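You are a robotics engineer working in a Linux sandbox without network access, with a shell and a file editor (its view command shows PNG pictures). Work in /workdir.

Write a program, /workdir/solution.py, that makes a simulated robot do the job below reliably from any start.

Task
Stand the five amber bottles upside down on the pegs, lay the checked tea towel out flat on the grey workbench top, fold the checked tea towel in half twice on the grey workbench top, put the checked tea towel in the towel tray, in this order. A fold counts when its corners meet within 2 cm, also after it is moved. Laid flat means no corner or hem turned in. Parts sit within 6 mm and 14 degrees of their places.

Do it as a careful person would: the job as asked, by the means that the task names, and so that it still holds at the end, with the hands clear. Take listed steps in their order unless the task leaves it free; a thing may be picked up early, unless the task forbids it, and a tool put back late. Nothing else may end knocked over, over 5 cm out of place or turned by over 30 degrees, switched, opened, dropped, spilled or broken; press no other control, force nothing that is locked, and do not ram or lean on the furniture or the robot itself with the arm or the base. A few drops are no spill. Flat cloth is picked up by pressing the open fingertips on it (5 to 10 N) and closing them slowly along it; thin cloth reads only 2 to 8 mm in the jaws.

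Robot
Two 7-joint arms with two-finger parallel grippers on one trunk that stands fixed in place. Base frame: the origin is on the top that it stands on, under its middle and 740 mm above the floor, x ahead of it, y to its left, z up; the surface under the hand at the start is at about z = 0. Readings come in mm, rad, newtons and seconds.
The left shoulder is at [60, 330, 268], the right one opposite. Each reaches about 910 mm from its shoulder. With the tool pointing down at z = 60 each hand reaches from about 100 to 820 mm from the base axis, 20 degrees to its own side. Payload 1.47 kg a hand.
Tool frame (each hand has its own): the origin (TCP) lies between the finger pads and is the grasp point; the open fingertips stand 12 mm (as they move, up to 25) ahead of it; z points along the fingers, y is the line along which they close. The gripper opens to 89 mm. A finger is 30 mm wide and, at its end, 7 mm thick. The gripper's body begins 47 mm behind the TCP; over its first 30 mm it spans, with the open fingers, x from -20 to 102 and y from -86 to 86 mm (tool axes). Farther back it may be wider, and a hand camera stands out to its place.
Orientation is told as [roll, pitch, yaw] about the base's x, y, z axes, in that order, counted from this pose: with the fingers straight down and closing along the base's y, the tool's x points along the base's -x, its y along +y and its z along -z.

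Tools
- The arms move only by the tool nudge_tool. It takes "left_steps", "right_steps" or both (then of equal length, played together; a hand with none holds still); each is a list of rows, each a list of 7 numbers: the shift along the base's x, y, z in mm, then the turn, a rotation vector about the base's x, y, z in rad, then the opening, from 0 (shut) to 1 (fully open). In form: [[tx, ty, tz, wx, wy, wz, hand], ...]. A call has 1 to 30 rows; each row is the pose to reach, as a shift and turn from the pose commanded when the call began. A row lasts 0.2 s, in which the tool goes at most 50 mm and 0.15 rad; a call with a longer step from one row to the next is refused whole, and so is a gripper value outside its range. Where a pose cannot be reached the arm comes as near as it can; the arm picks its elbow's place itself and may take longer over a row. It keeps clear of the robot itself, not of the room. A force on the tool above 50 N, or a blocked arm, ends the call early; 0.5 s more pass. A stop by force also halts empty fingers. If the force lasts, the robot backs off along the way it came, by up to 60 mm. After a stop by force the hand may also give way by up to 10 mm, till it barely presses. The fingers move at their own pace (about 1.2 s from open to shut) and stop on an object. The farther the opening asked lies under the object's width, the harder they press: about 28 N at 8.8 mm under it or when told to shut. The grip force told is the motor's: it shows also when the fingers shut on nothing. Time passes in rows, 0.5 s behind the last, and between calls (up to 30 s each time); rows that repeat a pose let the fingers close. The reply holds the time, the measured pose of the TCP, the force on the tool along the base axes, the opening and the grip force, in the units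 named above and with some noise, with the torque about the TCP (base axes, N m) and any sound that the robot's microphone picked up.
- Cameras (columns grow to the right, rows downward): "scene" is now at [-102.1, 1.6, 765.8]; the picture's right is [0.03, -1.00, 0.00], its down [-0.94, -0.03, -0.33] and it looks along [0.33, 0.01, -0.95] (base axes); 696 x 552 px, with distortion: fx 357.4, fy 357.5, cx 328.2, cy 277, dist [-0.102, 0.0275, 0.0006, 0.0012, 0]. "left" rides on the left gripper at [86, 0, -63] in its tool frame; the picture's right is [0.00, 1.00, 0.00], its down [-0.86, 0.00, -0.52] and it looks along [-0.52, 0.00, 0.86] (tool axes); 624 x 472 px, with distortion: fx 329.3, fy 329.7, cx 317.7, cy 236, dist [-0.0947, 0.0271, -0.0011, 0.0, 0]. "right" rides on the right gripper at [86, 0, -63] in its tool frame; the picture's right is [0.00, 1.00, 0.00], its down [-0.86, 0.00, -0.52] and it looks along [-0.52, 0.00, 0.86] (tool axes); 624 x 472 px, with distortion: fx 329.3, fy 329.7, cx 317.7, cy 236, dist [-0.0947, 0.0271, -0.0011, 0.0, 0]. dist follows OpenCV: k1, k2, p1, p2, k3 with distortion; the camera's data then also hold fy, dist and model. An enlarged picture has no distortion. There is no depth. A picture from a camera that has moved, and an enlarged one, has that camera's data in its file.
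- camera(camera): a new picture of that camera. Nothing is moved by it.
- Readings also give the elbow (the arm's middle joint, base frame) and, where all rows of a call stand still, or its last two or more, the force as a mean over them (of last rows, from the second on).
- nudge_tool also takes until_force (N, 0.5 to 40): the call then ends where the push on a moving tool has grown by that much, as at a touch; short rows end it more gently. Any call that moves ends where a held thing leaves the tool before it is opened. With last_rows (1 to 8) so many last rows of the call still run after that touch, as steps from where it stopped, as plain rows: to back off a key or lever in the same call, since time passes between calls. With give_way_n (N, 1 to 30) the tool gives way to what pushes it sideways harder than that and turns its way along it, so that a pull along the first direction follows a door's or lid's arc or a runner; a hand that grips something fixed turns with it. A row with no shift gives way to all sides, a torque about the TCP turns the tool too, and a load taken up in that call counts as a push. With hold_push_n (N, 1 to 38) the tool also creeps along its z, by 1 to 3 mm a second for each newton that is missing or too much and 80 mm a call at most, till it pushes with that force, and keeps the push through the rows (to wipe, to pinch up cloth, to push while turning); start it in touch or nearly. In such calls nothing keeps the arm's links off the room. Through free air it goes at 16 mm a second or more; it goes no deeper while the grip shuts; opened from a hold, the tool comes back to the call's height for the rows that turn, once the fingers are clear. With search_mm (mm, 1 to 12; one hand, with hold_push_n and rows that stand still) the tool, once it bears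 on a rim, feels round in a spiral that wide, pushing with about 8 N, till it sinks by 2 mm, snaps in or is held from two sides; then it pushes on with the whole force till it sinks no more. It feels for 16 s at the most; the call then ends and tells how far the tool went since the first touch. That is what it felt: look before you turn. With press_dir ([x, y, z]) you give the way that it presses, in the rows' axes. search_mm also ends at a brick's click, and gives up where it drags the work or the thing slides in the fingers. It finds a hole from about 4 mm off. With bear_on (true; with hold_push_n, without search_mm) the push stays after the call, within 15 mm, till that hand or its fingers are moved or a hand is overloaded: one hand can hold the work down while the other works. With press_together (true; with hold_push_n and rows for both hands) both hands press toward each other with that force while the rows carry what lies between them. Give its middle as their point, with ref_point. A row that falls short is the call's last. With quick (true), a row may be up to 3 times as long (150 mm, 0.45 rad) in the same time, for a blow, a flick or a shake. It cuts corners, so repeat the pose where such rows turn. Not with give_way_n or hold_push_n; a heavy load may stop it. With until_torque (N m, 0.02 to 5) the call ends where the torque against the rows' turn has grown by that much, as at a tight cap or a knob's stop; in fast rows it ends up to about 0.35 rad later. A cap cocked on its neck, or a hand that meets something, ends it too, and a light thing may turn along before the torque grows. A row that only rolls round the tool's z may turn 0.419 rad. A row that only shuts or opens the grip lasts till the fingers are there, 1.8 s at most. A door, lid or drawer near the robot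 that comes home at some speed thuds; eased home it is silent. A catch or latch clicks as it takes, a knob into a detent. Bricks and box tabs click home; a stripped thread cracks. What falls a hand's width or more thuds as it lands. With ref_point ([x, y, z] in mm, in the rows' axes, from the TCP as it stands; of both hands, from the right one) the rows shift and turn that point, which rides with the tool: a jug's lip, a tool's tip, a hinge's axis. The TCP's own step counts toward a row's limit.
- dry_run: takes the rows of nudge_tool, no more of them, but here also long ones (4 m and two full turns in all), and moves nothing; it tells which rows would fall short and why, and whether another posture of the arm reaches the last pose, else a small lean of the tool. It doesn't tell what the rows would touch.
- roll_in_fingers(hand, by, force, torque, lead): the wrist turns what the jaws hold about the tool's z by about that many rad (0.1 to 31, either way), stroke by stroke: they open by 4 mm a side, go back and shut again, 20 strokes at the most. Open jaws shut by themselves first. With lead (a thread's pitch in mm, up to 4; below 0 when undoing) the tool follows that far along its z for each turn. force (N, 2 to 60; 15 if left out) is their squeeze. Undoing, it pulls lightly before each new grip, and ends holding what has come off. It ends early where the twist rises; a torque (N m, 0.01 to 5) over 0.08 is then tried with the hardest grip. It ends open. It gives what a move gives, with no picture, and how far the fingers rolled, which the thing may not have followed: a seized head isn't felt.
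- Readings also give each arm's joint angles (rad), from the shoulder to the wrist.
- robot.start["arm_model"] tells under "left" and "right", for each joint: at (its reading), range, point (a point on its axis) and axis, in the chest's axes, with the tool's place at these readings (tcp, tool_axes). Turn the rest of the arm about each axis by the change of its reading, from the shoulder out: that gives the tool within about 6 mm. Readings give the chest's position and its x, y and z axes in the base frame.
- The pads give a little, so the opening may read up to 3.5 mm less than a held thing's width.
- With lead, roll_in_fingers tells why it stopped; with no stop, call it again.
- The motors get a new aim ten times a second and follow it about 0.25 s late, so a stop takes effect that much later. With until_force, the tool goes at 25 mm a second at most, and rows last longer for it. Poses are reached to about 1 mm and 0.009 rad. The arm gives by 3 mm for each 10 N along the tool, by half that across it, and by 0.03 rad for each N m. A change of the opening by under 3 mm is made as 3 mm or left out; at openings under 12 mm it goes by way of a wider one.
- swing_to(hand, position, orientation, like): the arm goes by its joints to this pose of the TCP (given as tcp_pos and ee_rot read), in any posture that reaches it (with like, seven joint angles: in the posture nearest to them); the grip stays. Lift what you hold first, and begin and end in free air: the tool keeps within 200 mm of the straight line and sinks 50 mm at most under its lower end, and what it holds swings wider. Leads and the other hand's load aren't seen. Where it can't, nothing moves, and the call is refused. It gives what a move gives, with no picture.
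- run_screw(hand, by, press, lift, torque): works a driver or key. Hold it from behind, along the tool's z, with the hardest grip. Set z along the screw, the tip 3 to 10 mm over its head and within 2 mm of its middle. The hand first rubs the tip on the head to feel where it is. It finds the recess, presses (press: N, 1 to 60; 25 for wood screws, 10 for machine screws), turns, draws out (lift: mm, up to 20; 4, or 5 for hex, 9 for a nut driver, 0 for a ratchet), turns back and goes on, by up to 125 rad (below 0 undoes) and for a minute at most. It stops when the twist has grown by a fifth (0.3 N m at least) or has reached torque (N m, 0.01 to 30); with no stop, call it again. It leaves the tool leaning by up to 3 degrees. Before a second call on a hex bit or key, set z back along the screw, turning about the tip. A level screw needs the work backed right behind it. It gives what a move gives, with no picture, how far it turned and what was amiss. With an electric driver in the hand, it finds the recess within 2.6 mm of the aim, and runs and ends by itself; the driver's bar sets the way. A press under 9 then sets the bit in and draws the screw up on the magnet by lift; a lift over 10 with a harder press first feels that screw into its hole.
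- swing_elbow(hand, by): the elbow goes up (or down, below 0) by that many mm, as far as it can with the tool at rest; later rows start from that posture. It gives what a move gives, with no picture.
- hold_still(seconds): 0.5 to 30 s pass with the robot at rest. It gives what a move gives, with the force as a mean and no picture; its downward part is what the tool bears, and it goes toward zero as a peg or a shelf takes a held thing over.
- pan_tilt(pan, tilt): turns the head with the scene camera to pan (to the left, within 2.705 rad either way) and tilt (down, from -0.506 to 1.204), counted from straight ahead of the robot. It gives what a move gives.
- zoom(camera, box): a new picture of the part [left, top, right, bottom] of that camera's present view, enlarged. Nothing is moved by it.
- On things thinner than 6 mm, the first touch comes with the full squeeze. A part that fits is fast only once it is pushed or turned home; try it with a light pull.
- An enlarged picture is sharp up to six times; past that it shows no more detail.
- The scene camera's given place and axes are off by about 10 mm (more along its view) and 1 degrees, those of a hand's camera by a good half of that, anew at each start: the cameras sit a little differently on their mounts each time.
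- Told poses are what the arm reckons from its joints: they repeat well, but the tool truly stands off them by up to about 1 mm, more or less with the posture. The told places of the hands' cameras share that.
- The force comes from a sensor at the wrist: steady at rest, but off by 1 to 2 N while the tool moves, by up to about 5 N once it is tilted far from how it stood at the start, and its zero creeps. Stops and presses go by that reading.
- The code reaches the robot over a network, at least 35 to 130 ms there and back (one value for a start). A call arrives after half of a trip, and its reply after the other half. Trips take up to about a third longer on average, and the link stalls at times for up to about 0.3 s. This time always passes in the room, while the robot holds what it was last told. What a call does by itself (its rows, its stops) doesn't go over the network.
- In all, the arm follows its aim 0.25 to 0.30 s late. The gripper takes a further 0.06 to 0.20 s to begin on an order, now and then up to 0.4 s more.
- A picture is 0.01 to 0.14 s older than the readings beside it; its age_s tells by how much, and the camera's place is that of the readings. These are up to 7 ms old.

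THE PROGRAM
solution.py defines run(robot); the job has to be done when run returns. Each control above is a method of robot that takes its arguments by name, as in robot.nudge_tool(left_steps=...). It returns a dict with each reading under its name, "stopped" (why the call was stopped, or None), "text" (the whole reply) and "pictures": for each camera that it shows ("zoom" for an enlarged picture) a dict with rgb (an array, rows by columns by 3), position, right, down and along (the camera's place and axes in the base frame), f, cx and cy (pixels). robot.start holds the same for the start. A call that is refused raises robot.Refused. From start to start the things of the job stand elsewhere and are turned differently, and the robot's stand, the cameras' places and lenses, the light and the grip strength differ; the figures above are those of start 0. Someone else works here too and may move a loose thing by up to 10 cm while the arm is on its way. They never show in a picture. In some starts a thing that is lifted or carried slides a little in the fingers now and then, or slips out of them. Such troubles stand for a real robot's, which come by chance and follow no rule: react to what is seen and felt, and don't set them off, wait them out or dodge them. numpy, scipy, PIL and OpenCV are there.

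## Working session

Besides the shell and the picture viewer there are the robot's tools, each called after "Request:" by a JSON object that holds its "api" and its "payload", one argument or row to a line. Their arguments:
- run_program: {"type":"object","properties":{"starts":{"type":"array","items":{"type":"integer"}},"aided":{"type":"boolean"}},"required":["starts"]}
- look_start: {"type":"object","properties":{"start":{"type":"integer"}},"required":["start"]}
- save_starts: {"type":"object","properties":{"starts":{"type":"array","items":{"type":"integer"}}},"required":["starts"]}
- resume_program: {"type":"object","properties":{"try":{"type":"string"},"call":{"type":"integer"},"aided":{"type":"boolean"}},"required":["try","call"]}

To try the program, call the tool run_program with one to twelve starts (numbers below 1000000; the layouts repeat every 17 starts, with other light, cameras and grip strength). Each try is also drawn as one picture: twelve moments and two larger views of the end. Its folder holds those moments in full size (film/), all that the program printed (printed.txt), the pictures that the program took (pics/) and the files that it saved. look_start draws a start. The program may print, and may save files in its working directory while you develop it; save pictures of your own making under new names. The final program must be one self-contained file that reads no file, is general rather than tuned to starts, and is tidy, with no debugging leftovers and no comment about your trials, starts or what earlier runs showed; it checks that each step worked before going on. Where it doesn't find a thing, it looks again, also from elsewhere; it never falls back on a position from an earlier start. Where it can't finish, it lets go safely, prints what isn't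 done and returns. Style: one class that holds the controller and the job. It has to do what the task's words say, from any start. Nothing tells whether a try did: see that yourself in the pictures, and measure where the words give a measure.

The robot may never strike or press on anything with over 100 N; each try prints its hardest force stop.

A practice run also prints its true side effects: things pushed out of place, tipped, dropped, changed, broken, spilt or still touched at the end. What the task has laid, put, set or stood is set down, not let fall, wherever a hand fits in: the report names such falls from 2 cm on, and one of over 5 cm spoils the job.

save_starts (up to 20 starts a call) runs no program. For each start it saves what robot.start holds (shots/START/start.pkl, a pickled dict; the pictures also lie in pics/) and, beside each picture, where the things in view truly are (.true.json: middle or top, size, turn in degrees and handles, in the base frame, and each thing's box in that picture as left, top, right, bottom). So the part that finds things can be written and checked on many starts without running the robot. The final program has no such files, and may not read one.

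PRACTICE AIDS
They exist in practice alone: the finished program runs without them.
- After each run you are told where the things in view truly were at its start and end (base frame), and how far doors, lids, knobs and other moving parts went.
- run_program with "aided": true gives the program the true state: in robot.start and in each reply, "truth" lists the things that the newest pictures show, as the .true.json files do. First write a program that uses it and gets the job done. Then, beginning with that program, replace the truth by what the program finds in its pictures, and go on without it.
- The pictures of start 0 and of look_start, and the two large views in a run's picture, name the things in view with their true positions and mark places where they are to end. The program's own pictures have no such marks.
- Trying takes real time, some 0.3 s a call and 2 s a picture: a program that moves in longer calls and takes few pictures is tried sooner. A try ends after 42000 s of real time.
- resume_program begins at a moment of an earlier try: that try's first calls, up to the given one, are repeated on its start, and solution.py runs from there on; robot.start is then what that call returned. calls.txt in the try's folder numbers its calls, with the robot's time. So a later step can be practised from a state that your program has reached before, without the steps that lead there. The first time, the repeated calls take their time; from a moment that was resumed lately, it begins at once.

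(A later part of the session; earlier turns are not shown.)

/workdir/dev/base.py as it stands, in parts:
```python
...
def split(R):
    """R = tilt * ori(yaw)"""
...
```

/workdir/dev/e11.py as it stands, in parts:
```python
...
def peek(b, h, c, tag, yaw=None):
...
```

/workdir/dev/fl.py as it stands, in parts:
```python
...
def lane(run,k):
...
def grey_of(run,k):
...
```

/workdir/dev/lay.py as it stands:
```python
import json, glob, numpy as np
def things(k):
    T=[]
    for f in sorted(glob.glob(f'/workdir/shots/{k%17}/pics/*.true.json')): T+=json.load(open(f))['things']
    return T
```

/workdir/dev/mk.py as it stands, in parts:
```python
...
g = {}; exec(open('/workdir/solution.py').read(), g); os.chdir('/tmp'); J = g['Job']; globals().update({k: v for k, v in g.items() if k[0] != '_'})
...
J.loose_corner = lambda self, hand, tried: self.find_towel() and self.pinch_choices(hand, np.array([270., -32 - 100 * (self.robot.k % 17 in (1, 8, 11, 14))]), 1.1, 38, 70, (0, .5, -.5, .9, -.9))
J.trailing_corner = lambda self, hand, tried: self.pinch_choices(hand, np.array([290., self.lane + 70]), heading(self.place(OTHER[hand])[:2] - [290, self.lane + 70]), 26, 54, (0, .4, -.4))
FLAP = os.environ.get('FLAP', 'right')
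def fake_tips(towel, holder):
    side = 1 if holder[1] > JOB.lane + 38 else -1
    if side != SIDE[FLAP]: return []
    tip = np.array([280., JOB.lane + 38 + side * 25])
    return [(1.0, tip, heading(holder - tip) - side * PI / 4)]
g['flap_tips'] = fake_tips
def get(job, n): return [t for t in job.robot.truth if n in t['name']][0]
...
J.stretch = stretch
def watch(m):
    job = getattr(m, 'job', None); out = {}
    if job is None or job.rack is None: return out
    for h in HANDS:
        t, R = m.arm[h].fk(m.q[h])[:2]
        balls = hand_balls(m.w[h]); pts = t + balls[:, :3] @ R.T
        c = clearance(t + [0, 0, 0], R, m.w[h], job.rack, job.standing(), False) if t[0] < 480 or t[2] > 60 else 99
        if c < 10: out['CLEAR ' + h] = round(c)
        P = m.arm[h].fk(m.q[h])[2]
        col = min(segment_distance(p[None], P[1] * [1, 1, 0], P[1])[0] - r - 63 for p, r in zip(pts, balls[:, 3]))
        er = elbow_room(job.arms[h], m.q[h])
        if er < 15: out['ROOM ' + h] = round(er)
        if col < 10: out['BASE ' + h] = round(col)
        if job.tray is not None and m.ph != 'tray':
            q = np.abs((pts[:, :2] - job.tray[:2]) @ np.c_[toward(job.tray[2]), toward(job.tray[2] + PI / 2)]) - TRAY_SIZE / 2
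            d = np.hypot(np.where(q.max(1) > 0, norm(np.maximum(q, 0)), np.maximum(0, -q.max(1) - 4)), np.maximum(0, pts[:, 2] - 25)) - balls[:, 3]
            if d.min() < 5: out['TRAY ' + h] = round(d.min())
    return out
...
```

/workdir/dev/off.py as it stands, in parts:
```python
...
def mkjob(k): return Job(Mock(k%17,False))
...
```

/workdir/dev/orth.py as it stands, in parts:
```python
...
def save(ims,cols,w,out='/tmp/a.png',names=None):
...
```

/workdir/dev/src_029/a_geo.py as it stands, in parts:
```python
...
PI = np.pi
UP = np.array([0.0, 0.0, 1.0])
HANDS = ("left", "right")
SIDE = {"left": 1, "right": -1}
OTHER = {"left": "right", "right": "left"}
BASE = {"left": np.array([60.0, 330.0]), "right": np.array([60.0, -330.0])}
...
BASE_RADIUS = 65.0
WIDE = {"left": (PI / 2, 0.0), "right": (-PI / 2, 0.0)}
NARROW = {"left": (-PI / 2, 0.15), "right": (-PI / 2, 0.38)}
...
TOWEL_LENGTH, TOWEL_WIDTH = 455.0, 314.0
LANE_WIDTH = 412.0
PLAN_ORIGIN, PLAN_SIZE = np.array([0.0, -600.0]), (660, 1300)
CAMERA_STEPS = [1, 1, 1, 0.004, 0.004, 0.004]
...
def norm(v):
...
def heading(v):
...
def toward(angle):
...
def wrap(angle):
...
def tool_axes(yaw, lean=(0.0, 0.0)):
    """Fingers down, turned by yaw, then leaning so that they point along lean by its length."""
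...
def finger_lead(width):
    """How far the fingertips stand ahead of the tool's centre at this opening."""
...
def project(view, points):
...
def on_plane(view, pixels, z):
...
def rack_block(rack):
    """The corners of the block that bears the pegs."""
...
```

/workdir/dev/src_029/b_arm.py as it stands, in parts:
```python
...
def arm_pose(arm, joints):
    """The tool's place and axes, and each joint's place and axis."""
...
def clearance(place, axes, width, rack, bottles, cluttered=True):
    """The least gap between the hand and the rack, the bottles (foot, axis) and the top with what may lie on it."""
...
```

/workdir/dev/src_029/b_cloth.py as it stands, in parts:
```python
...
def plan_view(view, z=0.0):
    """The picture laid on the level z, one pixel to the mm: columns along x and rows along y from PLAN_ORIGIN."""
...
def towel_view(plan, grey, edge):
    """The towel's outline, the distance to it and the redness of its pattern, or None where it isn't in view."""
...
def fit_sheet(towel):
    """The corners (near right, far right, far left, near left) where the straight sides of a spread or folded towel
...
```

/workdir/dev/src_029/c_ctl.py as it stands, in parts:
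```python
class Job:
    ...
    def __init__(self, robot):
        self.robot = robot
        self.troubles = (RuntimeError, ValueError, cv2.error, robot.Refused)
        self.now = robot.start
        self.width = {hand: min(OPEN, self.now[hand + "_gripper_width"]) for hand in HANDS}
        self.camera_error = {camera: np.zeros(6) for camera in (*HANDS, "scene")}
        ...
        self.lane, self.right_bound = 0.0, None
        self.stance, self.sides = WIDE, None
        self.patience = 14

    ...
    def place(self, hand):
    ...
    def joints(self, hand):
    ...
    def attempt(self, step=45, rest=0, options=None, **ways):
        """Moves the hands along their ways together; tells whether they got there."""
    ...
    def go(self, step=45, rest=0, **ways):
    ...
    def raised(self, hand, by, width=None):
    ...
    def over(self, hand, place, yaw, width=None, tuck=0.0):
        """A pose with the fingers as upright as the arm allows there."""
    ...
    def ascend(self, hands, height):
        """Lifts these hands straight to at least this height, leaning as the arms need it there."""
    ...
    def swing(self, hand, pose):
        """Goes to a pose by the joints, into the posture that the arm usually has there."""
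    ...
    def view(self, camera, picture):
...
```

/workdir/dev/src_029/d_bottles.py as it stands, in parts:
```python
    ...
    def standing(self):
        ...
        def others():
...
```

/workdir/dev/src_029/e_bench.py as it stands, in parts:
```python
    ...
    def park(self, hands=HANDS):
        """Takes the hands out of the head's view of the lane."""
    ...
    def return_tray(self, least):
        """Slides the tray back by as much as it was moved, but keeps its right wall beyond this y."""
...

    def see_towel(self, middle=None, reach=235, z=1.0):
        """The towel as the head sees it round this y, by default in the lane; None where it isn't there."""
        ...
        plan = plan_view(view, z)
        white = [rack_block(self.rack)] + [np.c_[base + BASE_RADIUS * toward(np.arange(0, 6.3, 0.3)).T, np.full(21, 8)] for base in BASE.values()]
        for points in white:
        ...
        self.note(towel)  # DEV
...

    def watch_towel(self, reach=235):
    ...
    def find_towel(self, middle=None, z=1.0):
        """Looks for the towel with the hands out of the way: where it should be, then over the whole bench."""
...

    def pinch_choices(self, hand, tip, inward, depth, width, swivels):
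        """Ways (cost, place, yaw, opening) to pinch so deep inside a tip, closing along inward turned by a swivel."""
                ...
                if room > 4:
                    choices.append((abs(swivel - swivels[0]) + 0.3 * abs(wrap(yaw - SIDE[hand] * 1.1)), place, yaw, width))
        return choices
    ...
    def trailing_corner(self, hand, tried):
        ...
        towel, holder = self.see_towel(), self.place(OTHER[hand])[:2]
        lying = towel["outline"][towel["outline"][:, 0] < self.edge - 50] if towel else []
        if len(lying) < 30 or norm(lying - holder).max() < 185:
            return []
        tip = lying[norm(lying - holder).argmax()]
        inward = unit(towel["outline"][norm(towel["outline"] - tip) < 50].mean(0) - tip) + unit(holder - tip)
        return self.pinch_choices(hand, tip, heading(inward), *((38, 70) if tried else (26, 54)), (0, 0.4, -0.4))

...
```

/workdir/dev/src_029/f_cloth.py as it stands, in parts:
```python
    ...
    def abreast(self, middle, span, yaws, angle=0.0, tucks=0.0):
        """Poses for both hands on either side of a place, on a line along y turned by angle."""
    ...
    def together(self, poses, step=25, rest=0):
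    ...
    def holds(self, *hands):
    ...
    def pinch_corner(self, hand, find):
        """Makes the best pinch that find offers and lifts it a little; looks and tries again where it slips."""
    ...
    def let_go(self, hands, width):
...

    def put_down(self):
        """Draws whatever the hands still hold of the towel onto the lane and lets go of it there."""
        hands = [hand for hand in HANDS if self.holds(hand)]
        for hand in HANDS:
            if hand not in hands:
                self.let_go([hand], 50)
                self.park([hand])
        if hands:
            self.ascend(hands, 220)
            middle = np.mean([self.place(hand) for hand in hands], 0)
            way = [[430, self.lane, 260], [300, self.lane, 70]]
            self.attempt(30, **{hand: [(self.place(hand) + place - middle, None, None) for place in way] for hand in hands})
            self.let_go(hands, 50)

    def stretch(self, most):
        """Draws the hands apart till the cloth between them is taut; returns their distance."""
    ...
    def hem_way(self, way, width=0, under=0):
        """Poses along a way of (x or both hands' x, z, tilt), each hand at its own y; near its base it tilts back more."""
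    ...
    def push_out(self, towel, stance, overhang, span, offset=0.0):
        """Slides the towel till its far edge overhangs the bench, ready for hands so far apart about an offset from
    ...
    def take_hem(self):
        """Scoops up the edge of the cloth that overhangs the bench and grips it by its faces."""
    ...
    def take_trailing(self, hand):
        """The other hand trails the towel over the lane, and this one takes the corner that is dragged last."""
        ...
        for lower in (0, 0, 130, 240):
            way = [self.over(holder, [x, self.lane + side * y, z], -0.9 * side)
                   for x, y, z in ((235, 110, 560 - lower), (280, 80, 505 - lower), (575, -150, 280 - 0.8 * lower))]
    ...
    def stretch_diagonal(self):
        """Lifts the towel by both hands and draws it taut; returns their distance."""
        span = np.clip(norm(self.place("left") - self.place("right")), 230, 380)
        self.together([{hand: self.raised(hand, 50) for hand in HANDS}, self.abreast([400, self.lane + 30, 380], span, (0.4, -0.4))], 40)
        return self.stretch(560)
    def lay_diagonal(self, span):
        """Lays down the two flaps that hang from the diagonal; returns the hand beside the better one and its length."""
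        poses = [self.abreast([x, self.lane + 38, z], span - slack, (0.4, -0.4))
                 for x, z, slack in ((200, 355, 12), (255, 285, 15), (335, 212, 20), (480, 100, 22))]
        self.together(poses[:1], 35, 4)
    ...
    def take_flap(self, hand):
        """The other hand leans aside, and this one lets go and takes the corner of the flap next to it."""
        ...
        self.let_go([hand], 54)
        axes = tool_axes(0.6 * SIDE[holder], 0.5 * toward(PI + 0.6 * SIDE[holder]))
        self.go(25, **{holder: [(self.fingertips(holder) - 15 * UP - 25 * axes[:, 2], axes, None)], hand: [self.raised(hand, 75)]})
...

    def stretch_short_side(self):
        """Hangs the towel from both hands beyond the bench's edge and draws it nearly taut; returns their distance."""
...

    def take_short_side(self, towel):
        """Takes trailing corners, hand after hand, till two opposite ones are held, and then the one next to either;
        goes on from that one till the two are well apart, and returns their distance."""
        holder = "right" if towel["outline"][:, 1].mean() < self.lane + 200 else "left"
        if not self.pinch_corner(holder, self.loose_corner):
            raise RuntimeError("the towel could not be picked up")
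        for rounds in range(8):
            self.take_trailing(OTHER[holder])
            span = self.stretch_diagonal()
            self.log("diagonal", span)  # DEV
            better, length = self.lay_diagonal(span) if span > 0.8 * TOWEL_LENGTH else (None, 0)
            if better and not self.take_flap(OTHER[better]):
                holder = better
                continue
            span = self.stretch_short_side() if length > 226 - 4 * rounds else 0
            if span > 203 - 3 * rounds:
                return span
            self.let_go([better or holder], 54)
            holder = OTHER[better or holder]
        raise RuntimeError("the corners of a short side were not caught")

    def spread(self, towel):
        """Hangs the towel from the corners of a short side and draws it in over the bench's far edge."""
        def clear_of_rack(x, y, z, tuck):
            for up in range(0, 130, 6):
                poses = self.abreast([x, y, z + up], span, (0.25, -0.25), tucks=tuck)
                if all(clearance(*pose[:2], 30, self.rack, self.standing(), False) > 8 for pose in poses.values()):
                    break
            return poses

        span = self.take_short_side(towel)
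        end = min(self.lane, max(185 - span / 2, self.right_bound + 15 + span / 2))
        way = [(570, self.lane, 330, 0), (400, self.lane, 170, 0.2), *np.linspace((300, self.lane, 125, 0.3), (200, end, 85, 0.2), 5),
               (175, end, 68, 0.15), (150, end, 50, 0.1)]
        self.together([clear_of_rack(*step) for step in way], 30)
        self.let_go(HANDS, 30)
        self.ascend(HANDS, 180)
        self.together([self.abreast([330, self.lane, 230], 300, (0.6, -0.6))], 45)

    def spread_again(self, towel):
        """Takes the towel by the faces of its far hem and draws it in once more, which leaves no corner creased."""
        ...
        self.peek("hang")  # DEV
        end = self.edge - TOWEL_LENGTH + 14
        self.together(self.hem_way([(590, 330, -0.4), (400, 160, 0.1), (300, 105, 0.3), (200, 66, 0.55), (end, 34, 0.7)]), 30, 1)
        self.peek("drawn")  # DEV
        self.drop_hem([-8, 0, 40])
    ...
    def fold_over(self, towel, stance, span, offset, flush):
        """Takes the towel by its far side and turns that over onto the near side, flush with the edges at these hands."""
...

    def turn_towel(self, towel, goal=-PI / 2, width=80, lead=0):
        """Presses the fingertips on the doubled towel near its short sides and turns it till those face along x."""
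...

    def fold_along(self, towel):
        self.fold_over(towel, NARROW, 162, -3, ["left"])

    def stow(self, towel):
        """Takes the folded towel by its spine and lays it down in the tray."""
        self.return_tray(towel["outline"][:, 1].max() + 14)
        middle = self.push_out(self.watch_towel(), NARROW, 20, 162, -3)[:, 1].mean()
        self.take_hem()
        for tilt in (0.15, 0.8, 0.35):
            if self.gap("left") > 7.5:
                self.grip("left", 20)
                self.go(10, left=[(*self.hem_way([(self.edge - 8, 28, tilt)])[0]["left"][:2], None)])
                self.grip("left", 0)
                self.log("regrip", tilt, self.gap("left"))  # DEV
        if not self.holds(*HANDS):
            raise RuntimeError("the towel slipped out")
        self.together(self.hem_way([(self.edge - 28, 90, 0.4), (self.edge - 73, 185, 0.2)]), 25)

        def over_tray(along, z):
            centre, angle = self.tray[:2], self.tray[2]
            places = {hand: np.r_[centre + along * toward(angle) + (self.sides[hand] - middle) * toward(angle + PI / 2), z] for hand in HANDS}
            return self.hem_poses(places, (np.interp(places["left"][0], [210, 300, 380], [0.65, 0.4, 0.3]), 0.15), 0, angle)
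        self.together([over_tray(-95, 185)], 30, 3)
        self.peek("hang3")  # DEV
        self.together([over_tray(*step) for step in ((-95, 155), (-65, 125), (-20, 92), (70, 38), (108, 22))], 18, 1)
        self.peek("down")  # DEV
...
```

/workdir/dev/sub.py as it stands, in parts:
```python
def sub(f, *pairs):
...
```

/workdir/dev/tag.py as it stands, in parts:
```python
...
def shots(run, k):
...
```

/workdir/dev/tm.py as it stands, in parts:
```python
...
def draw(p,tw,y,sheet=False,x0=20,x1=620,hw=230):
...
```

```bash
cd /workdir && cat > /tmp/e.py <<'E'
exec(open('/workdir/dev/sub.py').read())
sub('f_cloth.py',
('    def put_down(self):', '    def stretch(self, most):'),
'''    def put_down(self):
        """Lets go of the towel; the hand that holds it higher first draws it onto the lane."""
        holder = max((hand for hand in HANDS if self.holds(hand)), key=lambda hand: self.place(hand)[2], default=None)
        for hand in HANDS:
            if hand != holder:
                self.let_go([hand], 50)
                self.park([hand])
        if holder:
            self.ascend([holder], 220)
            self.attempt(30, **{holder: [self.over(holder, [x, self.lane, z], PI) for x, z in ((430, 260), (300, 70))]})
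            self.let_go([holder], 50)

''',
'z], -0.9 * side)', 'z], -2.23 * side)',
'span, (0.4, -0.4))], 40)', 'span, (PI, PI))], 40)',
'span - slack, (0.4, -0.4))', 'span - slack, (PI, PI))',
'(480, 100, 22))]', '(515, 100, 22))]',
'axes = tool_axes(0.6 * SIDE[holder], 0.5 * toward(PI + 0.6 * SIDE[holder]))', 'axes = tool_axes(PI, 0.3 * toward(PI + 0.6 * SIDE[holder]))',
('    def stretch_short_side(self):', '    def spread_again(self'),
'''    def take_short_side(self, towel):
        """Takes trailing corners, hand after hand, till two opposite ones are held, and then the one next to either;
        returns the hands' yaws at which that short side hangs untwisted."""
        holder = "right" if towel["outline"][:, 1].mean() < self.lane + 200 else "left"
        if not self.pinch_corner(holder, self.loose_corner):
            raise RuntimeError("the towel could not be picked up")
        for rounds in range(6):
            self.take_trailing(OTHER[holder])
            span = self.stretch_diagonal()
            self.log("diagonal", span)  # DEV
            better, length = self.lay_diagonal(span) if span > 0.8 * TOWEL_LENGTH else (None, 0)
            if length < (160 if rounds else UPPER_FLAP):
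                self.let_go([holder], 54)
                holder = OTHER[holder]
            elif self.take_flap(OTHER[better]):
                return [SIDE[hand] * (PI + np.copysign(0.8, length - UPPER_FLAP) if hand == better else 0.25) for hand in HANDS]
            else:
                holder = better
        raise RuntimeError("the corners of a short side were not caught")

    def spread(self, towel):
        """Hangs the towel from the corners of a short side and draws it in over the bench's far edge."""
        def clear_of_rack(x, y, z, tuck):
            for up in range(0, 130, 6):
                poses = self.abreast([x, y, z + up], span, yaws, tucks=tuck)
                if all(clearance(*pose[:2], 30, self.rack, self.standing(), False) > 8 for pose in poses.values()):
                    break
            return poses

        yaws = self.take_short_side(towel)
        self.together([{hand: self.raised(hand, 110) for hand in HANDS}, self.abreast([540, self.lane, 440], 176, yaws)], 35)
        span = max(176, self.stretch(300) - 8)
        self.log("short", span)  # DEV
        self.peek("short")  # DEV
        end = min(self.lane, max(185 - span / 2, self.right_bound + 15 + span / 2))
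        way = [(570, self.lane, 330, 0), (400, self.lane, 170, 0.2), *np.linspace((300, self.lane, 125, 0.3), (200, end, 85, 0.2), 5),
               (175, end, 68, 0.15), (150, end, 50, 0.1)]
        self.together([clear_of_rack(*step) for step in way], 30)
        self.let_go(HANDS, 30)
        self.ascend(HANDS, 180)
        self.together([self.abreast([330, self.lane, 230], 300, yaws)], 45)

''',
('        end = self.edge - TOWEL_LENGTH + 14', '        self.peek("drawn")'),
'''        way = self.hem_way([(590, 330, -0.4), (400, 160, 0.1), (300, 105, 0.3), (200, 66, 0.55)])
        ends = [self.hem_way([(self.edge - TOWEL_LENGTH + 14, 34, (0.7, tilt))])[0] for tilt in (0.7, 0.6, 0.5, 0.4)]
        free = [end for end in ends if clearance(*end["right"], self.rack, self.standing(), False) > 28]
        self.together(way + (free or ends[-1:])[:1], 30, 1)
''',
('    def turn_towel(self', '    def fold_along(self'),
'''    def press_along(self, way):
        """Lowers the open fingertips onto the cloth at the first of these poses, and takes it along through the others."""
        def above(poses, up):
            return {hand: (place + up * UP, axes, width) for hand, (place, axes, width) in poses.items()}

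        for hand, pose in above(way[0], 186).items():
            self.swing(hand, pose)
        self.go(35, 1, **{hand: [above(way[0], up)[hand] for up in (56, 0)] for hand in way[0]})
        self.attempt(25, options=dict(hold_push_n=5, press_dir=[0, 0, -1]), **{hand: [poses[hand] for poses in way[:1] * 3 + way + way[-1:]] for hand in way[0]})
        self.peek("turned")  # DEV
        self.attempt(30, **{hand: [self.raised(hand, 20)] for hand in way[0]})
        self.ascend(way[0], 170)

    def turn_towel(self, towel):
        """Turns the doubled towel on the bench, by a hand near each short side, till those face along x."""
        def poses(angle, middle):
            return {hand: (np.r_[middle + SIDE[hand] * (TOWEL_WIDTH / 2 - 31) * toward(angle + PI / 2), finger_lead(80) + 7],
                           tool_axes(angle + SIDE[hand] * PI / 2), 80) for hand in HANDS}

        def inside(angle, middle):
            """The nearest middle at which the corners keep clear of the edge and the rack."""
            reach = np.abs([toward(angle), toward(angle + PI / 2)]).T @ [TOWEL_LENGTH / 4, TOWEL_WIDTH / 2]
            return np.array([min(middle[0], self.edge - 5 - reach[0]), max(middle[1], self.right_bound + 10 + reach[1])])

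        corners = fit_sheet(towel)[0]
        axis = max(corners[2] + corners[3] - corners[0] - corners[1], corners[0] + corners[3] - corners[1] - corners[2], key=norm)
        start, middle = (heading(axis) + PI / 4) % PI - 3 * PI / 4, corners.mean(0)
        steps = np.linspace([start, *middle], [-PI / 2, middle[0], self.lane], 25)[1:]
        self.press_along([poses(start, middle)] + [poses(step[0], inside(step[0], step[1:])) for step in steps])
        self.go(left=[self.over("left", [500, self.lane + 170, 270], PI / 2)], right=[self.over("right", [330, self.lane - 170, 250], -PI / 2)])

''',
('    def fold_along(self', '        def over_tray('),
'''    def fold_along(self, towel):
        self.hems_out = False
        self.fold_over(towel, NARROW, 162, -3, ["left"])

    def spin_towel(self, towel):
        """Turns the folded towel on the bench, by one hand on its middle, till its open side faces the far edge."""
        corners = fit_sheet(towel)[0]
        middle, askew = corners.mean(0), heading(corners[2] + corners[3] - corners[0] - corners[1]) - PI / 2
        shares = np.linspace(0, 1, 25)
        places = [middle + np.clip(3 * share, 0, 1) * ([min(middle[0], self.edge - 145), self.lane] - middle) for share in shares]
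        first = SPIN_FROM[self.variant]  # DEV
        self.press_along([{"left": (np.r_[place, finger_lead(80) + 10], tool_axes(first + askew + share * (PI - askew)), 80)} for place, share in zip(places, shares)])
        self.hems_out = True

    def stow(self, towel):
        """Takes the folded towel by all layers of its open side and lays it down in the tray."""
        if not self.hems_out:
            self.spin_towel(towel)
            towel = self.find_towel()
        self.return_tray(towel["outline"][:, 1].max() + 14)
        middle = self.push_out(self.watch_towel(), NARROW, 20, 162, -3)[:, 1].mean()
        self.take_hem()
        self.together(self.hem_way([(self.edge - 28, 90, 0.4), (self.edge - 73, 185, 0.2)]), 25)

''')
sub('a_geo.py', 'LANE_WIDTH = 412.0\n', 'LANE_WIDTH, UPPER_FLAP = 412.0, 215.0\nSPIN_FROM = (PI / 2, 0.3)  # DEV\n')
sub('c_ctl.py', "self.stance, self.sides = WIDE, None\n", "self.stance, self.sides, self.hems_out = WIDE, None, False\n        self.variant = int(self.now['left_tcp_pos'][0] * 10) % 2  # DEV\n")
sub('e_bench.py',
'def pinch_choices(self, hand, tip, inward, depth, width, swivels):', 'def pinch_choices(self, hand, tip, inward, depth, width, swivels, twist=1.1):',
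'wrap(yaw - SIDE[hand] * 1.1)', 'wrap(yaw - SIDE[hand] * twist)',
'else (26, 54)), (0, 0.4, -0.4))', 'else (26, 54)), (0, 0.4, -0.4), 3.9)',
'''lying = towel["outline"][towel["outline"][:, 0] < self.edge - 50] if towel else []''',
'''lying = [point for point in towel["outline"] if point[0] < self.edge - 50 and point[1] > self.right_bound - 40] if towel else []''',
'''tip = lying[norm(lying - holder).argmax()]''', '''tip = lying[norm(lying - holder).argmax()]''',
('        white = [rack_block', '            shade = '),
'''        ring = np.c_[toward(np.arange(0, 6.3, 0.3)).T, np.zeros(21)]
        hiding = [np.vstack([rack_block(self.rack)] + [foot + 20 * ring for foot, _ in self.standing()])]
        for hand in HANDS:
            shoulder, arm = arm_pose(self.arms[hand], self.joints(hand))[2][1:3]
            hiding += [np.vstack([np.r_[BASE[hand], z] + BASE_RADIUS * ring for z in (8, shoulder[2])]),
                       np.vstack([place + 78 * ring for place in (shoulder, (shoulder + arm) / 2)])]
        for points in hiding:
''')
E
python3 /tmp/e.py && ./build.sh x4 && python3 - <<'E'
exec(open('/workdir/dev/fl.py').read().split("if __name__=='__main__'")[0])
import cv2, inspect
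print(inspect.getsource(mkjob) if False else '')
ims=[]
for k,n in ((57,386),(53,None),(54,None),(64,None)):
    T=shots('029',k); g=grey_of('029',k)
    t=[t for t in T if t['tag']=='see_towel' and (n is None or t['n']==n)][-1]
    j=mkjob(k); v=mk(j,t); p=plan_view(v,7.0); tw=towel_view(p,g,535)
    y=int(tw['outline'][:,1].mean())
    ring = np.c_[toward(np.arange(0, 6.3, 0.3)).T, np.zeros(21)]
    hand='left'; q=np.array(t['rep']['left_joint angles']); print(q)
    shoulder, arm = arm_pose(j.arms[hand], q)[2][1:3]
    for pts in [np.vstack([np.r_[BASE[hand], z] + BASE_RADIUS * ring for z in (8, shoulder[2])]), np.vstack([place + 78 * ring for place in (shoulder, (shoulder + arm) / 2)])]:
        shade = on_plane(v, project(v, pts), 7)[:, :2] - PLAN_ORIGIN
        cv2.polylines(p,[cv2.convexHull(shade.astype(np.int32))],True,(255,0,0),2)
    ims.append(draw(p,tw,y,True,20,560,220))
save(ims,4,470,names=['57','53','54','64'])
E
```

```text
[-0.105 -0.209 -0.058  1.998 -0.014  1.356 -1.358]
[-0.117 -0.222 -0.026  2.012 -0.005  1.349 -1.344]
[-0.007 -0.229 -0.051  2.018 -0.012  1.354 -1.253]
[-0.051 -0.229 -0.035  2.018 -0.007  1.349 -1.279]
```

View /tmp/a.png

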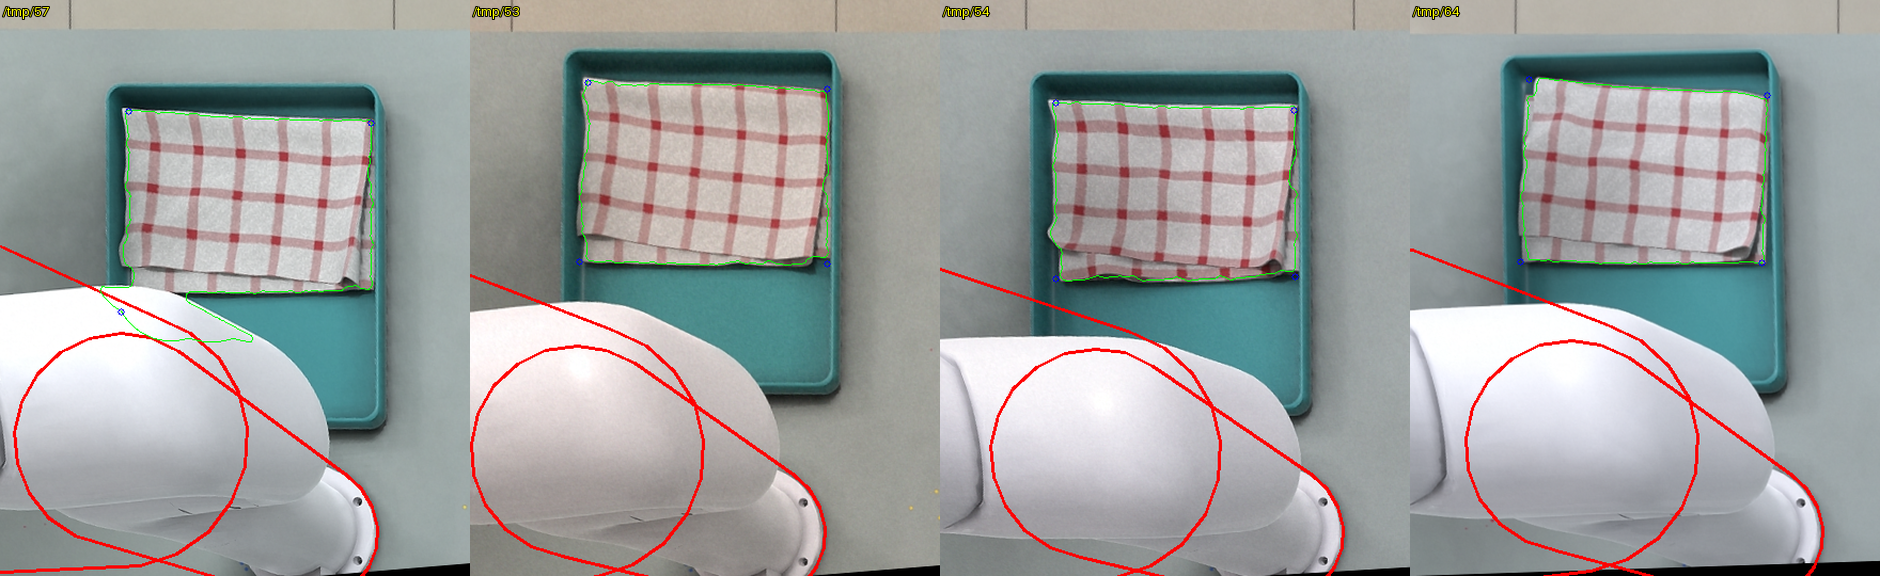

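```bash
cd /workdir && python3 - <<'E'
exec(open('/workdir/dev/fl.py').read().split("if __name__=='__main__'")[0])
import cv2
ims=[]
for k,n in ((57,386),(53,None),(54,None),(57,287)):
    T=shots('029',k); g=grey_of('029',k)
    t=[t for t in T if t['tag']=='see_towel' and (n is None or t['n']>=n)][0 if n else -1]
    j=mkjob(k); v=mk(j,t); p=plan_view(v,7.0); tw=towel_view(p,g,535)
    y=int(tw['outline'][:,1].mean())+(100 if n==287 else 0)
    ring = np.c_[toward(np.arange(0, 6.3, 0.3)).T, np.zeros(21)]
    hand='left'; q=np.array(t['rep']['left_joint angles'])
    places, ways = arm_pose(j.arms[hand], q)[2:]
    ball=np.vstack([ring, ring[:, [0,2,1]], ring[:, [2,0,1]]])
    for pts in [np.vstack([np.r_[BASE[hand], z] + BASE_RADIUS * ring for z in (8, places[1,2])]), np.vstack([place + 66 * ball for place in (places[1]-62*ways[1], (places[1]+places[2])/2, places[1]*.75+places[2]*.25-50*ways[1])])]:
        shade = on_plane(v, project(v, pts), 7)[:, :2] - PLAN_ORIGIN
        cv2.polylines(p,[cv2.convexHull(shade.astype(np.int32))],True,(255,0,0),2)
    ims.append(draw(p,tw,y,True,20,560,220))
save(ims,4,470,names=['57','53','54','57flat'])
E
```

```text
(no output)
```

View /tmp/a.png

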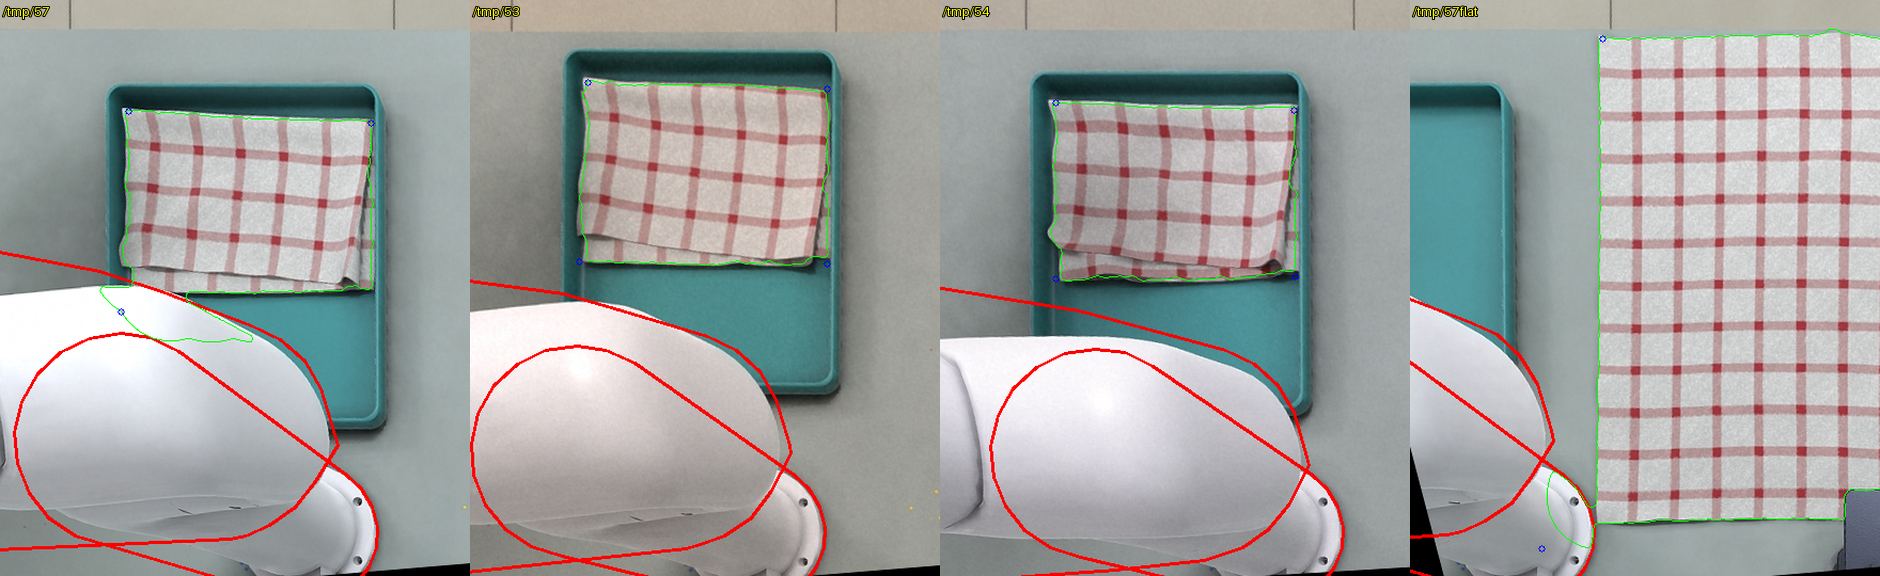

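```bash
cd /workdir && cat > /tmp/e.py <<'E'
exec(open('/workdir/dev/sub.py').read())
sub('e_bench.py',
('        ring = np.c_[toward', '            shade = '),
'''        for points in self.look_alikes():
''',
'''    def see_towel(self, middle=None''', '''    def look_alikes(self):
        """Points round each white or reddish thing that may border on the towel in the head's view."""
        ring = np.c_[toward(np.arange(0, 6.3, 0.3)).T, np.zeros(21)]
        ball = np.vstack([np.roll(ring, shift, 1) for shift in range(3)])
        things = [np.vstack([rack_block(self.rack)] + [foot + 20 * ring for foot, _ in self.standing()])]
        for hand in HANDS:
            places, ways = arm_pose(self.arms[hand], self.joints(hand))[2:]
            upper_arm = [places[1] + share * (places[2] - places[1]) - aside * ways[1] for share, aside in ((0, 62), (0.25, 50), (0.5, 0))]
            things += [np.vstack([np.r_[BASE[hand], z] + BASE_RADIUS * ring for z in (8, places[1, 2])]),
                       np.vstack([place + 66 * ball for place in upper_arm])]
        return things

    def see_towel(self, middle=None''')
s=open('/workdir/dev/mk.py').read()
s=s.replace("np.array([290., self.lane + 70]), heading(self.place(OTHER[hand])[:2] - [290, self.lane + 70]), 26, 54, (0, .4, -.4))","np.array([290., self.lane + 70 * SIDE[hand]]), heading(self.place(OTHER[hand])[:2] - [290, self.lane + 70 * SIDE[hand]]), 26, 54, (0, .4, -.4), 3.9)")
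s=s.replace("tip = np.array([280., JOB.lane + 38 + side * 25])","tip = np.array([float(os.environ.get('TIPX', 310)), JOB.lane + 38 + side * float(os.environ.get('TIPY', 25))])")
s=s.replace("return [(1.0, tip, heading(holder - tip) - side * PI / 4)]","return [(1.0, tip, heading(holder - tip) - side * PI / 4)]")
s=s.replace("def watch(m):","if os.environ.get('UPPER'): g['UPPER_FLAP'] = float(os.environ['UPPER'])\ndef watch(m):")
open('/workdir/dev/mk.py','w').write(s)
E
python3 /tmp/e.py && ./build.sh x4 && time (FLAP=left python3 dev/mk.py q 4 6 1 8 | grep -v "^   pinch" | cut -c1-200 | head -60)
```

```text
== 4
   bench 535.5 -44.63 111.0
   move tray [313. 382.  11.] [313. 492.   0.]
20 spread pinch {'CLEAR right': 9} r[287, 2, 23]
21 spread pinch {'CLEAR right': 9} r[287, 2, 23]
43 spread spread {'CLEAR right': 8} l[150, 210, 50] r[150, -30, 50]
64 spread_again drop_hem {'BASE left': 7} l[103, 247, 93] r[96, -25, 97]
65 spread_again ascend {'BASE left': 7} l[103, 247, 180] r[96, -25, 180]
92 turn_towel ascend {'GAP': (11, 'fore', 'wrist')} l[499, 111, 170] r[248, 111, 170]
   move tray [313. 492.   0.] [313. 382.   0.]
calls 146 time 341
== 6
   bench 535.5 -68.04 111.0
   move tray [311. 337.   9.] [311. 469.   0.]
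64 spread_again drop_hem {'BASE left': 7} l[103, 247, 93] r[103, -25, 93]
65 spread_again ascend {'BASE left': 7} l[103, 247, 180] r[103, -25, 180]
80 fold_across fold_over {'CLEAR right': 9} l[307, 247, 41] r[301, -25, 40]
81 fold_across drop_hem {'CLEAR right': 9} l[308, 247, 86] r[290, -25, 84]
92 turn_towel ascend {'GAP': (11, 'fore', 'wrist')} l[499, 111, 170] r[248, 111, 170]
   move tray [311. 469.   0.] [311. 364.   0.]
   move tray [311. 364.   0.] [311. 337.   9.]
calls 154 time 356
== 1
   bench 535.5 -221.0 -39.0
   move tray [302. 237.  -8.] [302. 316.   0.]
45 spread ascend {'ROOM left': 5} l[150, 81, 180] r[150, -159, 180]
   move tray [302. 316.   0.] [302. 237.  -8.]
calls 146 time 340
== 8
   bench 535.5 -241.81 -59.81
   move tray [307. 286.  -5.] [307. 295.   0.]
calls 138 time 322
real	0m33.540s
user	0m33.925s
sys	0m0.653s
```

```bash
cd /workdir && sed -i 's/self.ascend(way\[0\], 170)/self.ascend(way[0], 130)/' src/f_cloth.py && ./build.sh x4 && (FLAP=right python3 dev/mk.py q 4 6 1 8 2 15 | grep -v "^   pinch\|move tray" | cut -c1-200 | head -40 > /tmp/m1 & UPPER=400 FLAP=left python3 dev/mk.py q 4 1 8 2 | grep -v "^   pinch\|move tray" | cut -c1-200 | head -40 > /tmp/m2; UPPER=400 FLAP=right python3 dev/mk.py q 4 1 8 | grep -v "^   pinch\|move tray" | cut -c1-200 | head -40 > /tmp/m3; wait); cat /tmp/m1; echo; cat /tmp/m2; echo; cat /tmp/m3
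```

```text
== 4
   bench 535.5 -44.63 111.0
20 spread pinch {'CLEAR right': 9} r[287, 2, 23]
21 spread pinch {'CLEAR right': 9} r[287, 2, 23]
43 spread spread {'CLEAR right': 5} l[150, 210, 110] r[150, -30, 110]
44 spread let_go {'CLEAR right': 10} l[150, 211, 185] r[150, -30, 185]
63 spread_again drop_hem {'BASE left': 7} l[103, 247, 93] r[96, -25, 97]
64 spread_again ascend {'BASE left': 7} l[103, 247, 180] r[96, -25, 180]
calls 145 time 339
== 6
   bench 535.5 -68.04 111.0
43 spread spread {'CLEAR right': 6} l[150, 187, 80] r[150, -53, 80]
44 spread let_go {'CLEAR right': 9} l[150, 187, 155] r[150, -53, 155]
64 spread_again drop_hem {'BASE left': 7} l[103, 247, 93] r[103, -25, 93]
65 spread_again ascend {'BASE left': 7} l[103, 247, 180] r[103, -25, 180]
80 fold_across fold_over {'CLEAR right': 9} l[307, 247, 41] r[301, -25, 40]
81 fold_across drop_hem {'CLEAR right': 9} l[308, 247, 86] r[290, -25, 84]
calls 154 time 355
== 1
   bench 535.5 -221.0 -39.0
43 spread spread {'CLEAR right': 7} l[150, 81, 128] r[150, -159, 128]
44 spread let_go {'ROOM left': 12} l[150, 81, 203] r[150, -159, 203]
calls 145 time 339
== 8
   bench 535.5 -241.81 -59.81
43 spread spread {'CLEAR right': 7} l[150, 60, 134] r[150, -180, 134]
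44 spread let_go {'ROOM left': 11} l[150, 60, 209] r[150, -180, 209]
calls 137 time 320
== 2
   bench 535.5 -89.31 104.69
43 spread spread {'CLEAR right': 7} l[150, 185, 50] r[150, -55, 50]
107 fold_along fold_over {'CLEAR right': 6} l[349, 186, 42] r[347, 2, 44]
108 fold_along drop_hem {'CLEAR right': 6} l[339, 193, 86] r[337, -15, 84]
calls 146 time 339
== 15
   bench 535.5 -41.49 111.0
43 spread spread {'CLEAR right': 7} l[150, 214, 86] r[150, -26, 86]
44 spread let_go {'CLEAR right': 8} l[150, 214, 161] r[150, -26, 161]
63 spread_again spread_again {'CLEAR right': 9} l[111, 247, 53] r[109, -25, 55]
64 spread_again drop_hem {'BASE left': 7} l[103, 247, 93] r[101, -25, 95]

== 4
   bench 535.5 -44.63 111.0
20 spread pinch {'CLEAR right': 9} r[287, 2, 23]
21 spread pinch {'CLEAR right': 9} r[287, 2, 23]
57 spread spread {'CLEAR right': 8} l[150, 210, 50] r[150, -30, 50]
79 spread_again drop_hem {'BASE left': 7} l[103, 247, 93] r[96, -25, 97]
80 spread_again ascend {'BASE left': 7} l[103, 247, 180] r[96, -25, 180]
calls 161 time 378
== 1
   bench 535.5 -221.0 -39.0
58 spread let_go {'ROOM left': -13} l[150, 81, 125] r[150, -159, 125]
60 spread ascend {'ROOM right': 10} l[150, 81, 180] r[150, -159, 180]
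calls 161 time 378
== 8
   bench 535.5 -241.81 -59.81
58 spread let_go {'ROOM left': 5} l[150, 60, 125] r[150, -180, 125]
calls 153 time 359
== 2
   bench 535.5 -89.31 104.69
58 spread let_go {'ROOM right': 4} l[150, 185, 125] r[150, -55, 125]
122 fold_along fold_over {'CLEAR right': 6} l[349, 186, 42] r[347, 2, 44]
123 fold_along drop_hem {'CLEAR right': 6} l[339, 193, 86] r[337, -15, 84]
calls 161 time 376

== 4
   bench 535.5 -44.63 111.0
20 spread pinch {'CLEAR right': 9} r[287, 2, 23]
21 spread pinch {'CLEAR right': 9} r[287, 2, 23]
57 spread spread {'CLEAR right': 6} l[150, 210, 50] r[150, -30, 50]
59 spread ascend {'ROOM right': 12} l[150, 210, 180] r[150, -30, 180]
78 spread_again drop_hem {'BASE left': 7} l[103, 247, 93] r[96, -25, 97]
79 spread_again ascend {'BASE left': 7} l[103, 247, 180] r[96, -25, 180]
calls 160 time 375
== 1
   bench 535.5 -221.0 -39.0
58 spread let_go {'ROOM left': 0, 'ROOM right': 14} l[150, 81, 125] r[150, -159, 125]
60 spread ascend {'ROOM right': 2} l[150, 81, 180] r[150, -159, 180]
calls 161 time 377
== 8
   bench 535.5 -241.81 -59.81
58 spread let_go {'ROOM left': 14} l[150, 60, 125] r[150, -180, 125]
calls 153 time 359
```

```bash
cd /workdir && UPPER=400 FLAP=left python3 dev/mk.py v 1 | grep -v "^   pinch\|move tray" | cut -c1-230 | sed -n '12,64p'
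```

```text
13 tray grip {} l[454, 216, 36][0.29, 0.18, -0.0, 2.47, 0.0, 0.5, -1.43]
14 tray move_tray {} l[455, 316, 36][0.15, 0.14, -0.11, 2.52, 0.03, 0.48, -1.56]
15 tray grip {} l[455, 316, 36][0.15, 0.14, -0.11, 2.52, 0.03, 0.48, -1.56]
16 tray ascend {} l[455, 316, 205][0.15, -0.22, -0.11, 2.35, -0.03, 1.02, -1.51]
17 swing left 0 [ 0.19 -0.21  0.    2.   -0.    1.35 -1.01] [ 0.19 -0.21  0.    2.   -0.    1.35 -1.01]
18 swing right 0 [ 0.8  -0.49  0.    2.53 -0.    1.1  -1.88] [ 0.8  -0.49  0.    2.53 -0.    1.11 -1.88]
19 spread pinch {} r[287, -98, 41][0.8, -0.07, 0.0, 2.77, -0.0, 0.44, -1.88]
20 spread pinch {} r[287, -98, 23][0.8, -0.0, 0.0, 2.77, -0.0, 0.37, -1.88]
21 spread pinch {} r[287, -98, 23][0.8, -0.0, 0.0, 2.77, -0.0, 0.37, -1.88]
22 spread pinch_corner {} r[287, -98, 73][0.8, -0.19, 0.0, 2.75, -0.0, 0.57, -1.88]
23 spread ascend {} r[287, -98, 220][0.8, -0.49, 0.0, 2.53, -0.0, 1.11, -1.88]
24 spread take_trailing {} r[235, 71, 560][0.52, -0.22, 0.5, 1.37, 0.15, 1.64, 0.14]
25 spread take_trailing {} r[575, -189, 280][0.15, 0.19, 0.13, 1.66, -0.02, 1.3, -0.63]
26 spread pinch {} l[311, 15, 45][0.17, 0.18, 0.71, 2.49, -0.23, 0.53, 1.98]
27 spread pinch {} l[311, 15, 27][0.2, 0.24, 0.66, 2.49, -0.32, 0.48, 2.05]
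28 spread pinch {} l[311, 15, 27][0.2, 0.24, 0.66, 2.49, -0.32, 0.48, 2.05]
29 spread pinch_corner {} l[311, 15, 77][0.12, 0.06, 0.78, 2.48, -0.08, 0.62, 1.87]
30 spread stretch_diagonal {} l[400, 181, 380][0.11, -0.36, 0.24, 1.95, 0.08, 1.54, 0.33] r[400, -199, 380][0.15, -0.38, 0.17, 1.97, 0.06, 1.54, 0.31]
31 spread stretch {} l[400, 211, 380][0.1, -0.39, 0.19, 1.98, 0.07, 1.54, 0.27] r[400, -229, 380][0.13, -0.4, 0.12, 2.0, 0.05, 1.55, 0.24]
32 spread lay_diagonal {} l[200, 213, 355][0.15, -0.58, 0.16, 2.19, 0.26, 2.07, 0.32] r[200, -215, 355][0.18, -0.57, 0.13, 2.2, 0.25, 2.07, 0.33]
33 spread lay_diagonal {} l[515, 208, 100][-0.01, 0.19, 0.27, 2.21, -0.08, 0.74, 0.32] r[515, -210, 100][0.04, 0.19, 0.22, 2.21, -0.06, 0.74, 0.3]
34 spread let_go {} r[515, -210, 175][0.03, 0.06, 0.23, 2.13, -0.02, 0.95, 0.27]
35 spread ascend {} r[515, -210, 205][0.03, 0.03, 0.23, 2.08, -0.01, 1.04, 0.26]
36 swing right 0 [ 0.   -0.24 -0.    2.03 -0.    1.35 -1.2 ] [ 0.   -0.24 -0.    2.03 -0.    1.35 -1.2 ]
37 spread ascend {} l[515, 208, 220][-0.02, 0.01, 0.28, 2.05, -0.0, 1.08, 0.26]
38 spread take_trailing {} l[235, -149, 560][0.32, -0.3, 0.68, 1.55, 0.31, 1.22, 0.12]
39 spread take_trailing {} l[575, 111, 280][0.02, 0.31, 0.46, 1.53, -0.14, 1.33, -0.42]
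40 spread pinch {} r[311, -93, 45][-0.3, -0.05, 1.08, 2.7, 0.1, 0.47, 1.6]
41 spread pinch {} r[310, -93, 27][-0.33, 0.08, 1.05, 2.7, -0.18, 0.41, 1.8]
42 spread pinch {} r[310, -93, 27][-0.33, 0.08, 1.05, 2.7, -0.18, 0.41, 1.8]
43 spread pinch_corner {} r[310, -93, 77][-0.24, -0.24, 1.04, 2.67, 0.36, 0.62, 1.4]
44 spread stretch_diagonal {} l[400, 181, 380][-0.07, -0.38, 0.38, 1.95, 0.14, 1.55, 0.28] r[400, -199, 380][-0.09, -0.4, 0.35, 1.97, 0.14, 1.55, 0.23]
45 spread stretch {} l[400, 211, 380][-0.09, -0.41, 0.32, 1.98, 0.13, 1.55, 0.21] r[400, -229, 380][-0.11, -0.42, 0.3, 2.0, 0.12, 1.55, 0.16]
46 spread lay_diagonal {} l[200, 213, 355][-0.02, -0.6, 0.28, 2.19, 0.28, 2.1, 0.24] r[200, -215, 355][-0.04, -0.6, 0.29, 2.19, 0.28, 2.1, 0.22]
47 spread lay_diagonal {} l[515, 208, 100][-0.21, 0.21, 0.48, 2.21, -0.14, 0.75, 0.37] r[515, -210, 100][-0.23, 0.21, 0.49, 2.21, -0.14, 0.75, 0.36]
48 spread take_flap {} r[485, -198, 85][-0.21, 0.17, 0.51, 2.32, -0.13, 0.68, 0.4]
49 spread let_go {} r[485, -198, 160][-0.24, 0.0, 0.54, 2.24, -0.0, 0.89, 0.3]
50 spread take_flap {} l[521, 212, 84][-0.29, 0.41, 0.49, 1.98, 0.02, 1.01, 0.17] r[485, -198, 235][-0.24, -0.1, 0.53, 2.12, 0.06, 1.11, 0.26]
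51 spread pinch {} r[347, 22, 46][0.25, 0.32, 0.63, 2.3, -0.34, 0.61, -1.96]
52 spread pinch {} r[347, 22, 28][0.28, 0.37, 0.59, 2.29, -0.39, 0.57, -1.92]
53 spread pinch {} r[347, 22, 28][0.28, 0.37, 0.59, 2.29, -0.39, 0.57, -1.92]
54 spread pinch_corner {} r[347, 22, 78][0.2, 0.24, 0.69, 2.29, -0.24, 0.68, -2.02]
55 spread spread {} l[540, 49, 440][-0.11, 0.17, 0.74, 1.34, -0.14, 1.44, -0.19] r[540, -127, 440][-0.06, 0.16, 0.54, 1.28, -0.09, 1.62, -2.44]
56 spread stretch {} l[540, 85, 440][-0.19, 0.09, 0.71, 1.42, -0.05, 1.42, -0.29] r[540, -163, 440][-0.12, 0.1, 0.5, 1.35, -0.04, 1.6, -2.52]
57 spread spread {} l[150, 81, 50][0.27, -0.48, 1.05, 2.88, 0.81, 0.73, -0.22] r[150, -159, 50][0.2, -0.4, 0.66, 2.94, 0.67, 0.98, -2.61]
58 spread let_go {'ROOM left': -13} l[150, 81, 125][0.36, -0.76, 0.82, 2.81, 0.7, 1.1, -0.19] r[150, -159, 125][0.22, -0.68, 0.53, 2.86, 0.58, 1.35, -2.56]
59 swing left 0 [ 1.22 -0.55 -0.07  2.85  0.07  0.88  0.32] [ 1.22 -0.55 -0.07  2.85  0.07  0.88  0.32]
60 spread ascend {'ROOM right': 10} l[150, 81, 180][1.22, -0.62, -0.12, 2.73, 0.1, 1.12, 0.28] r[150, -159, 180][0.19, -0.68, 0.44, 2.72, 0.5, 1.58, -2.55]
61 spread spread {} l[330, 111, 230][1.05, -0.44, -0.32, 2.44, -0.15, 1.13, 0.02] r[330, -189, 230][0.01, -0.63, 0.4, 2.55, 0.25, 1.19, -2.65]
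62 swing left 0 [ 0.19 -0.21  0.    2.   -0.    1.35 -1.01] [ 0.19 -0.21  0.    2.   -0.    1.35 -1.01]
63 swing right 0 [ 0.   -0.24 -0.    2.03 -0.    1.35 -1.2 ] [ 0.   -0.24 -0.    2.03 -0.    1.35 -1.2 ]
64 swing left 0 [ 0.38  0.03  0.    1.99 -0.    1.13 -1.19] [ 0.38  0.03  0.    1.99 -0.    1.13 -1.19]
65 swing right 0 [ 0.22 -0.05  0.    2.08 -0.    1.11 -1.35] [ 0.22 -0.05  0.    2.07 -0.    1.11 -1.35]
```

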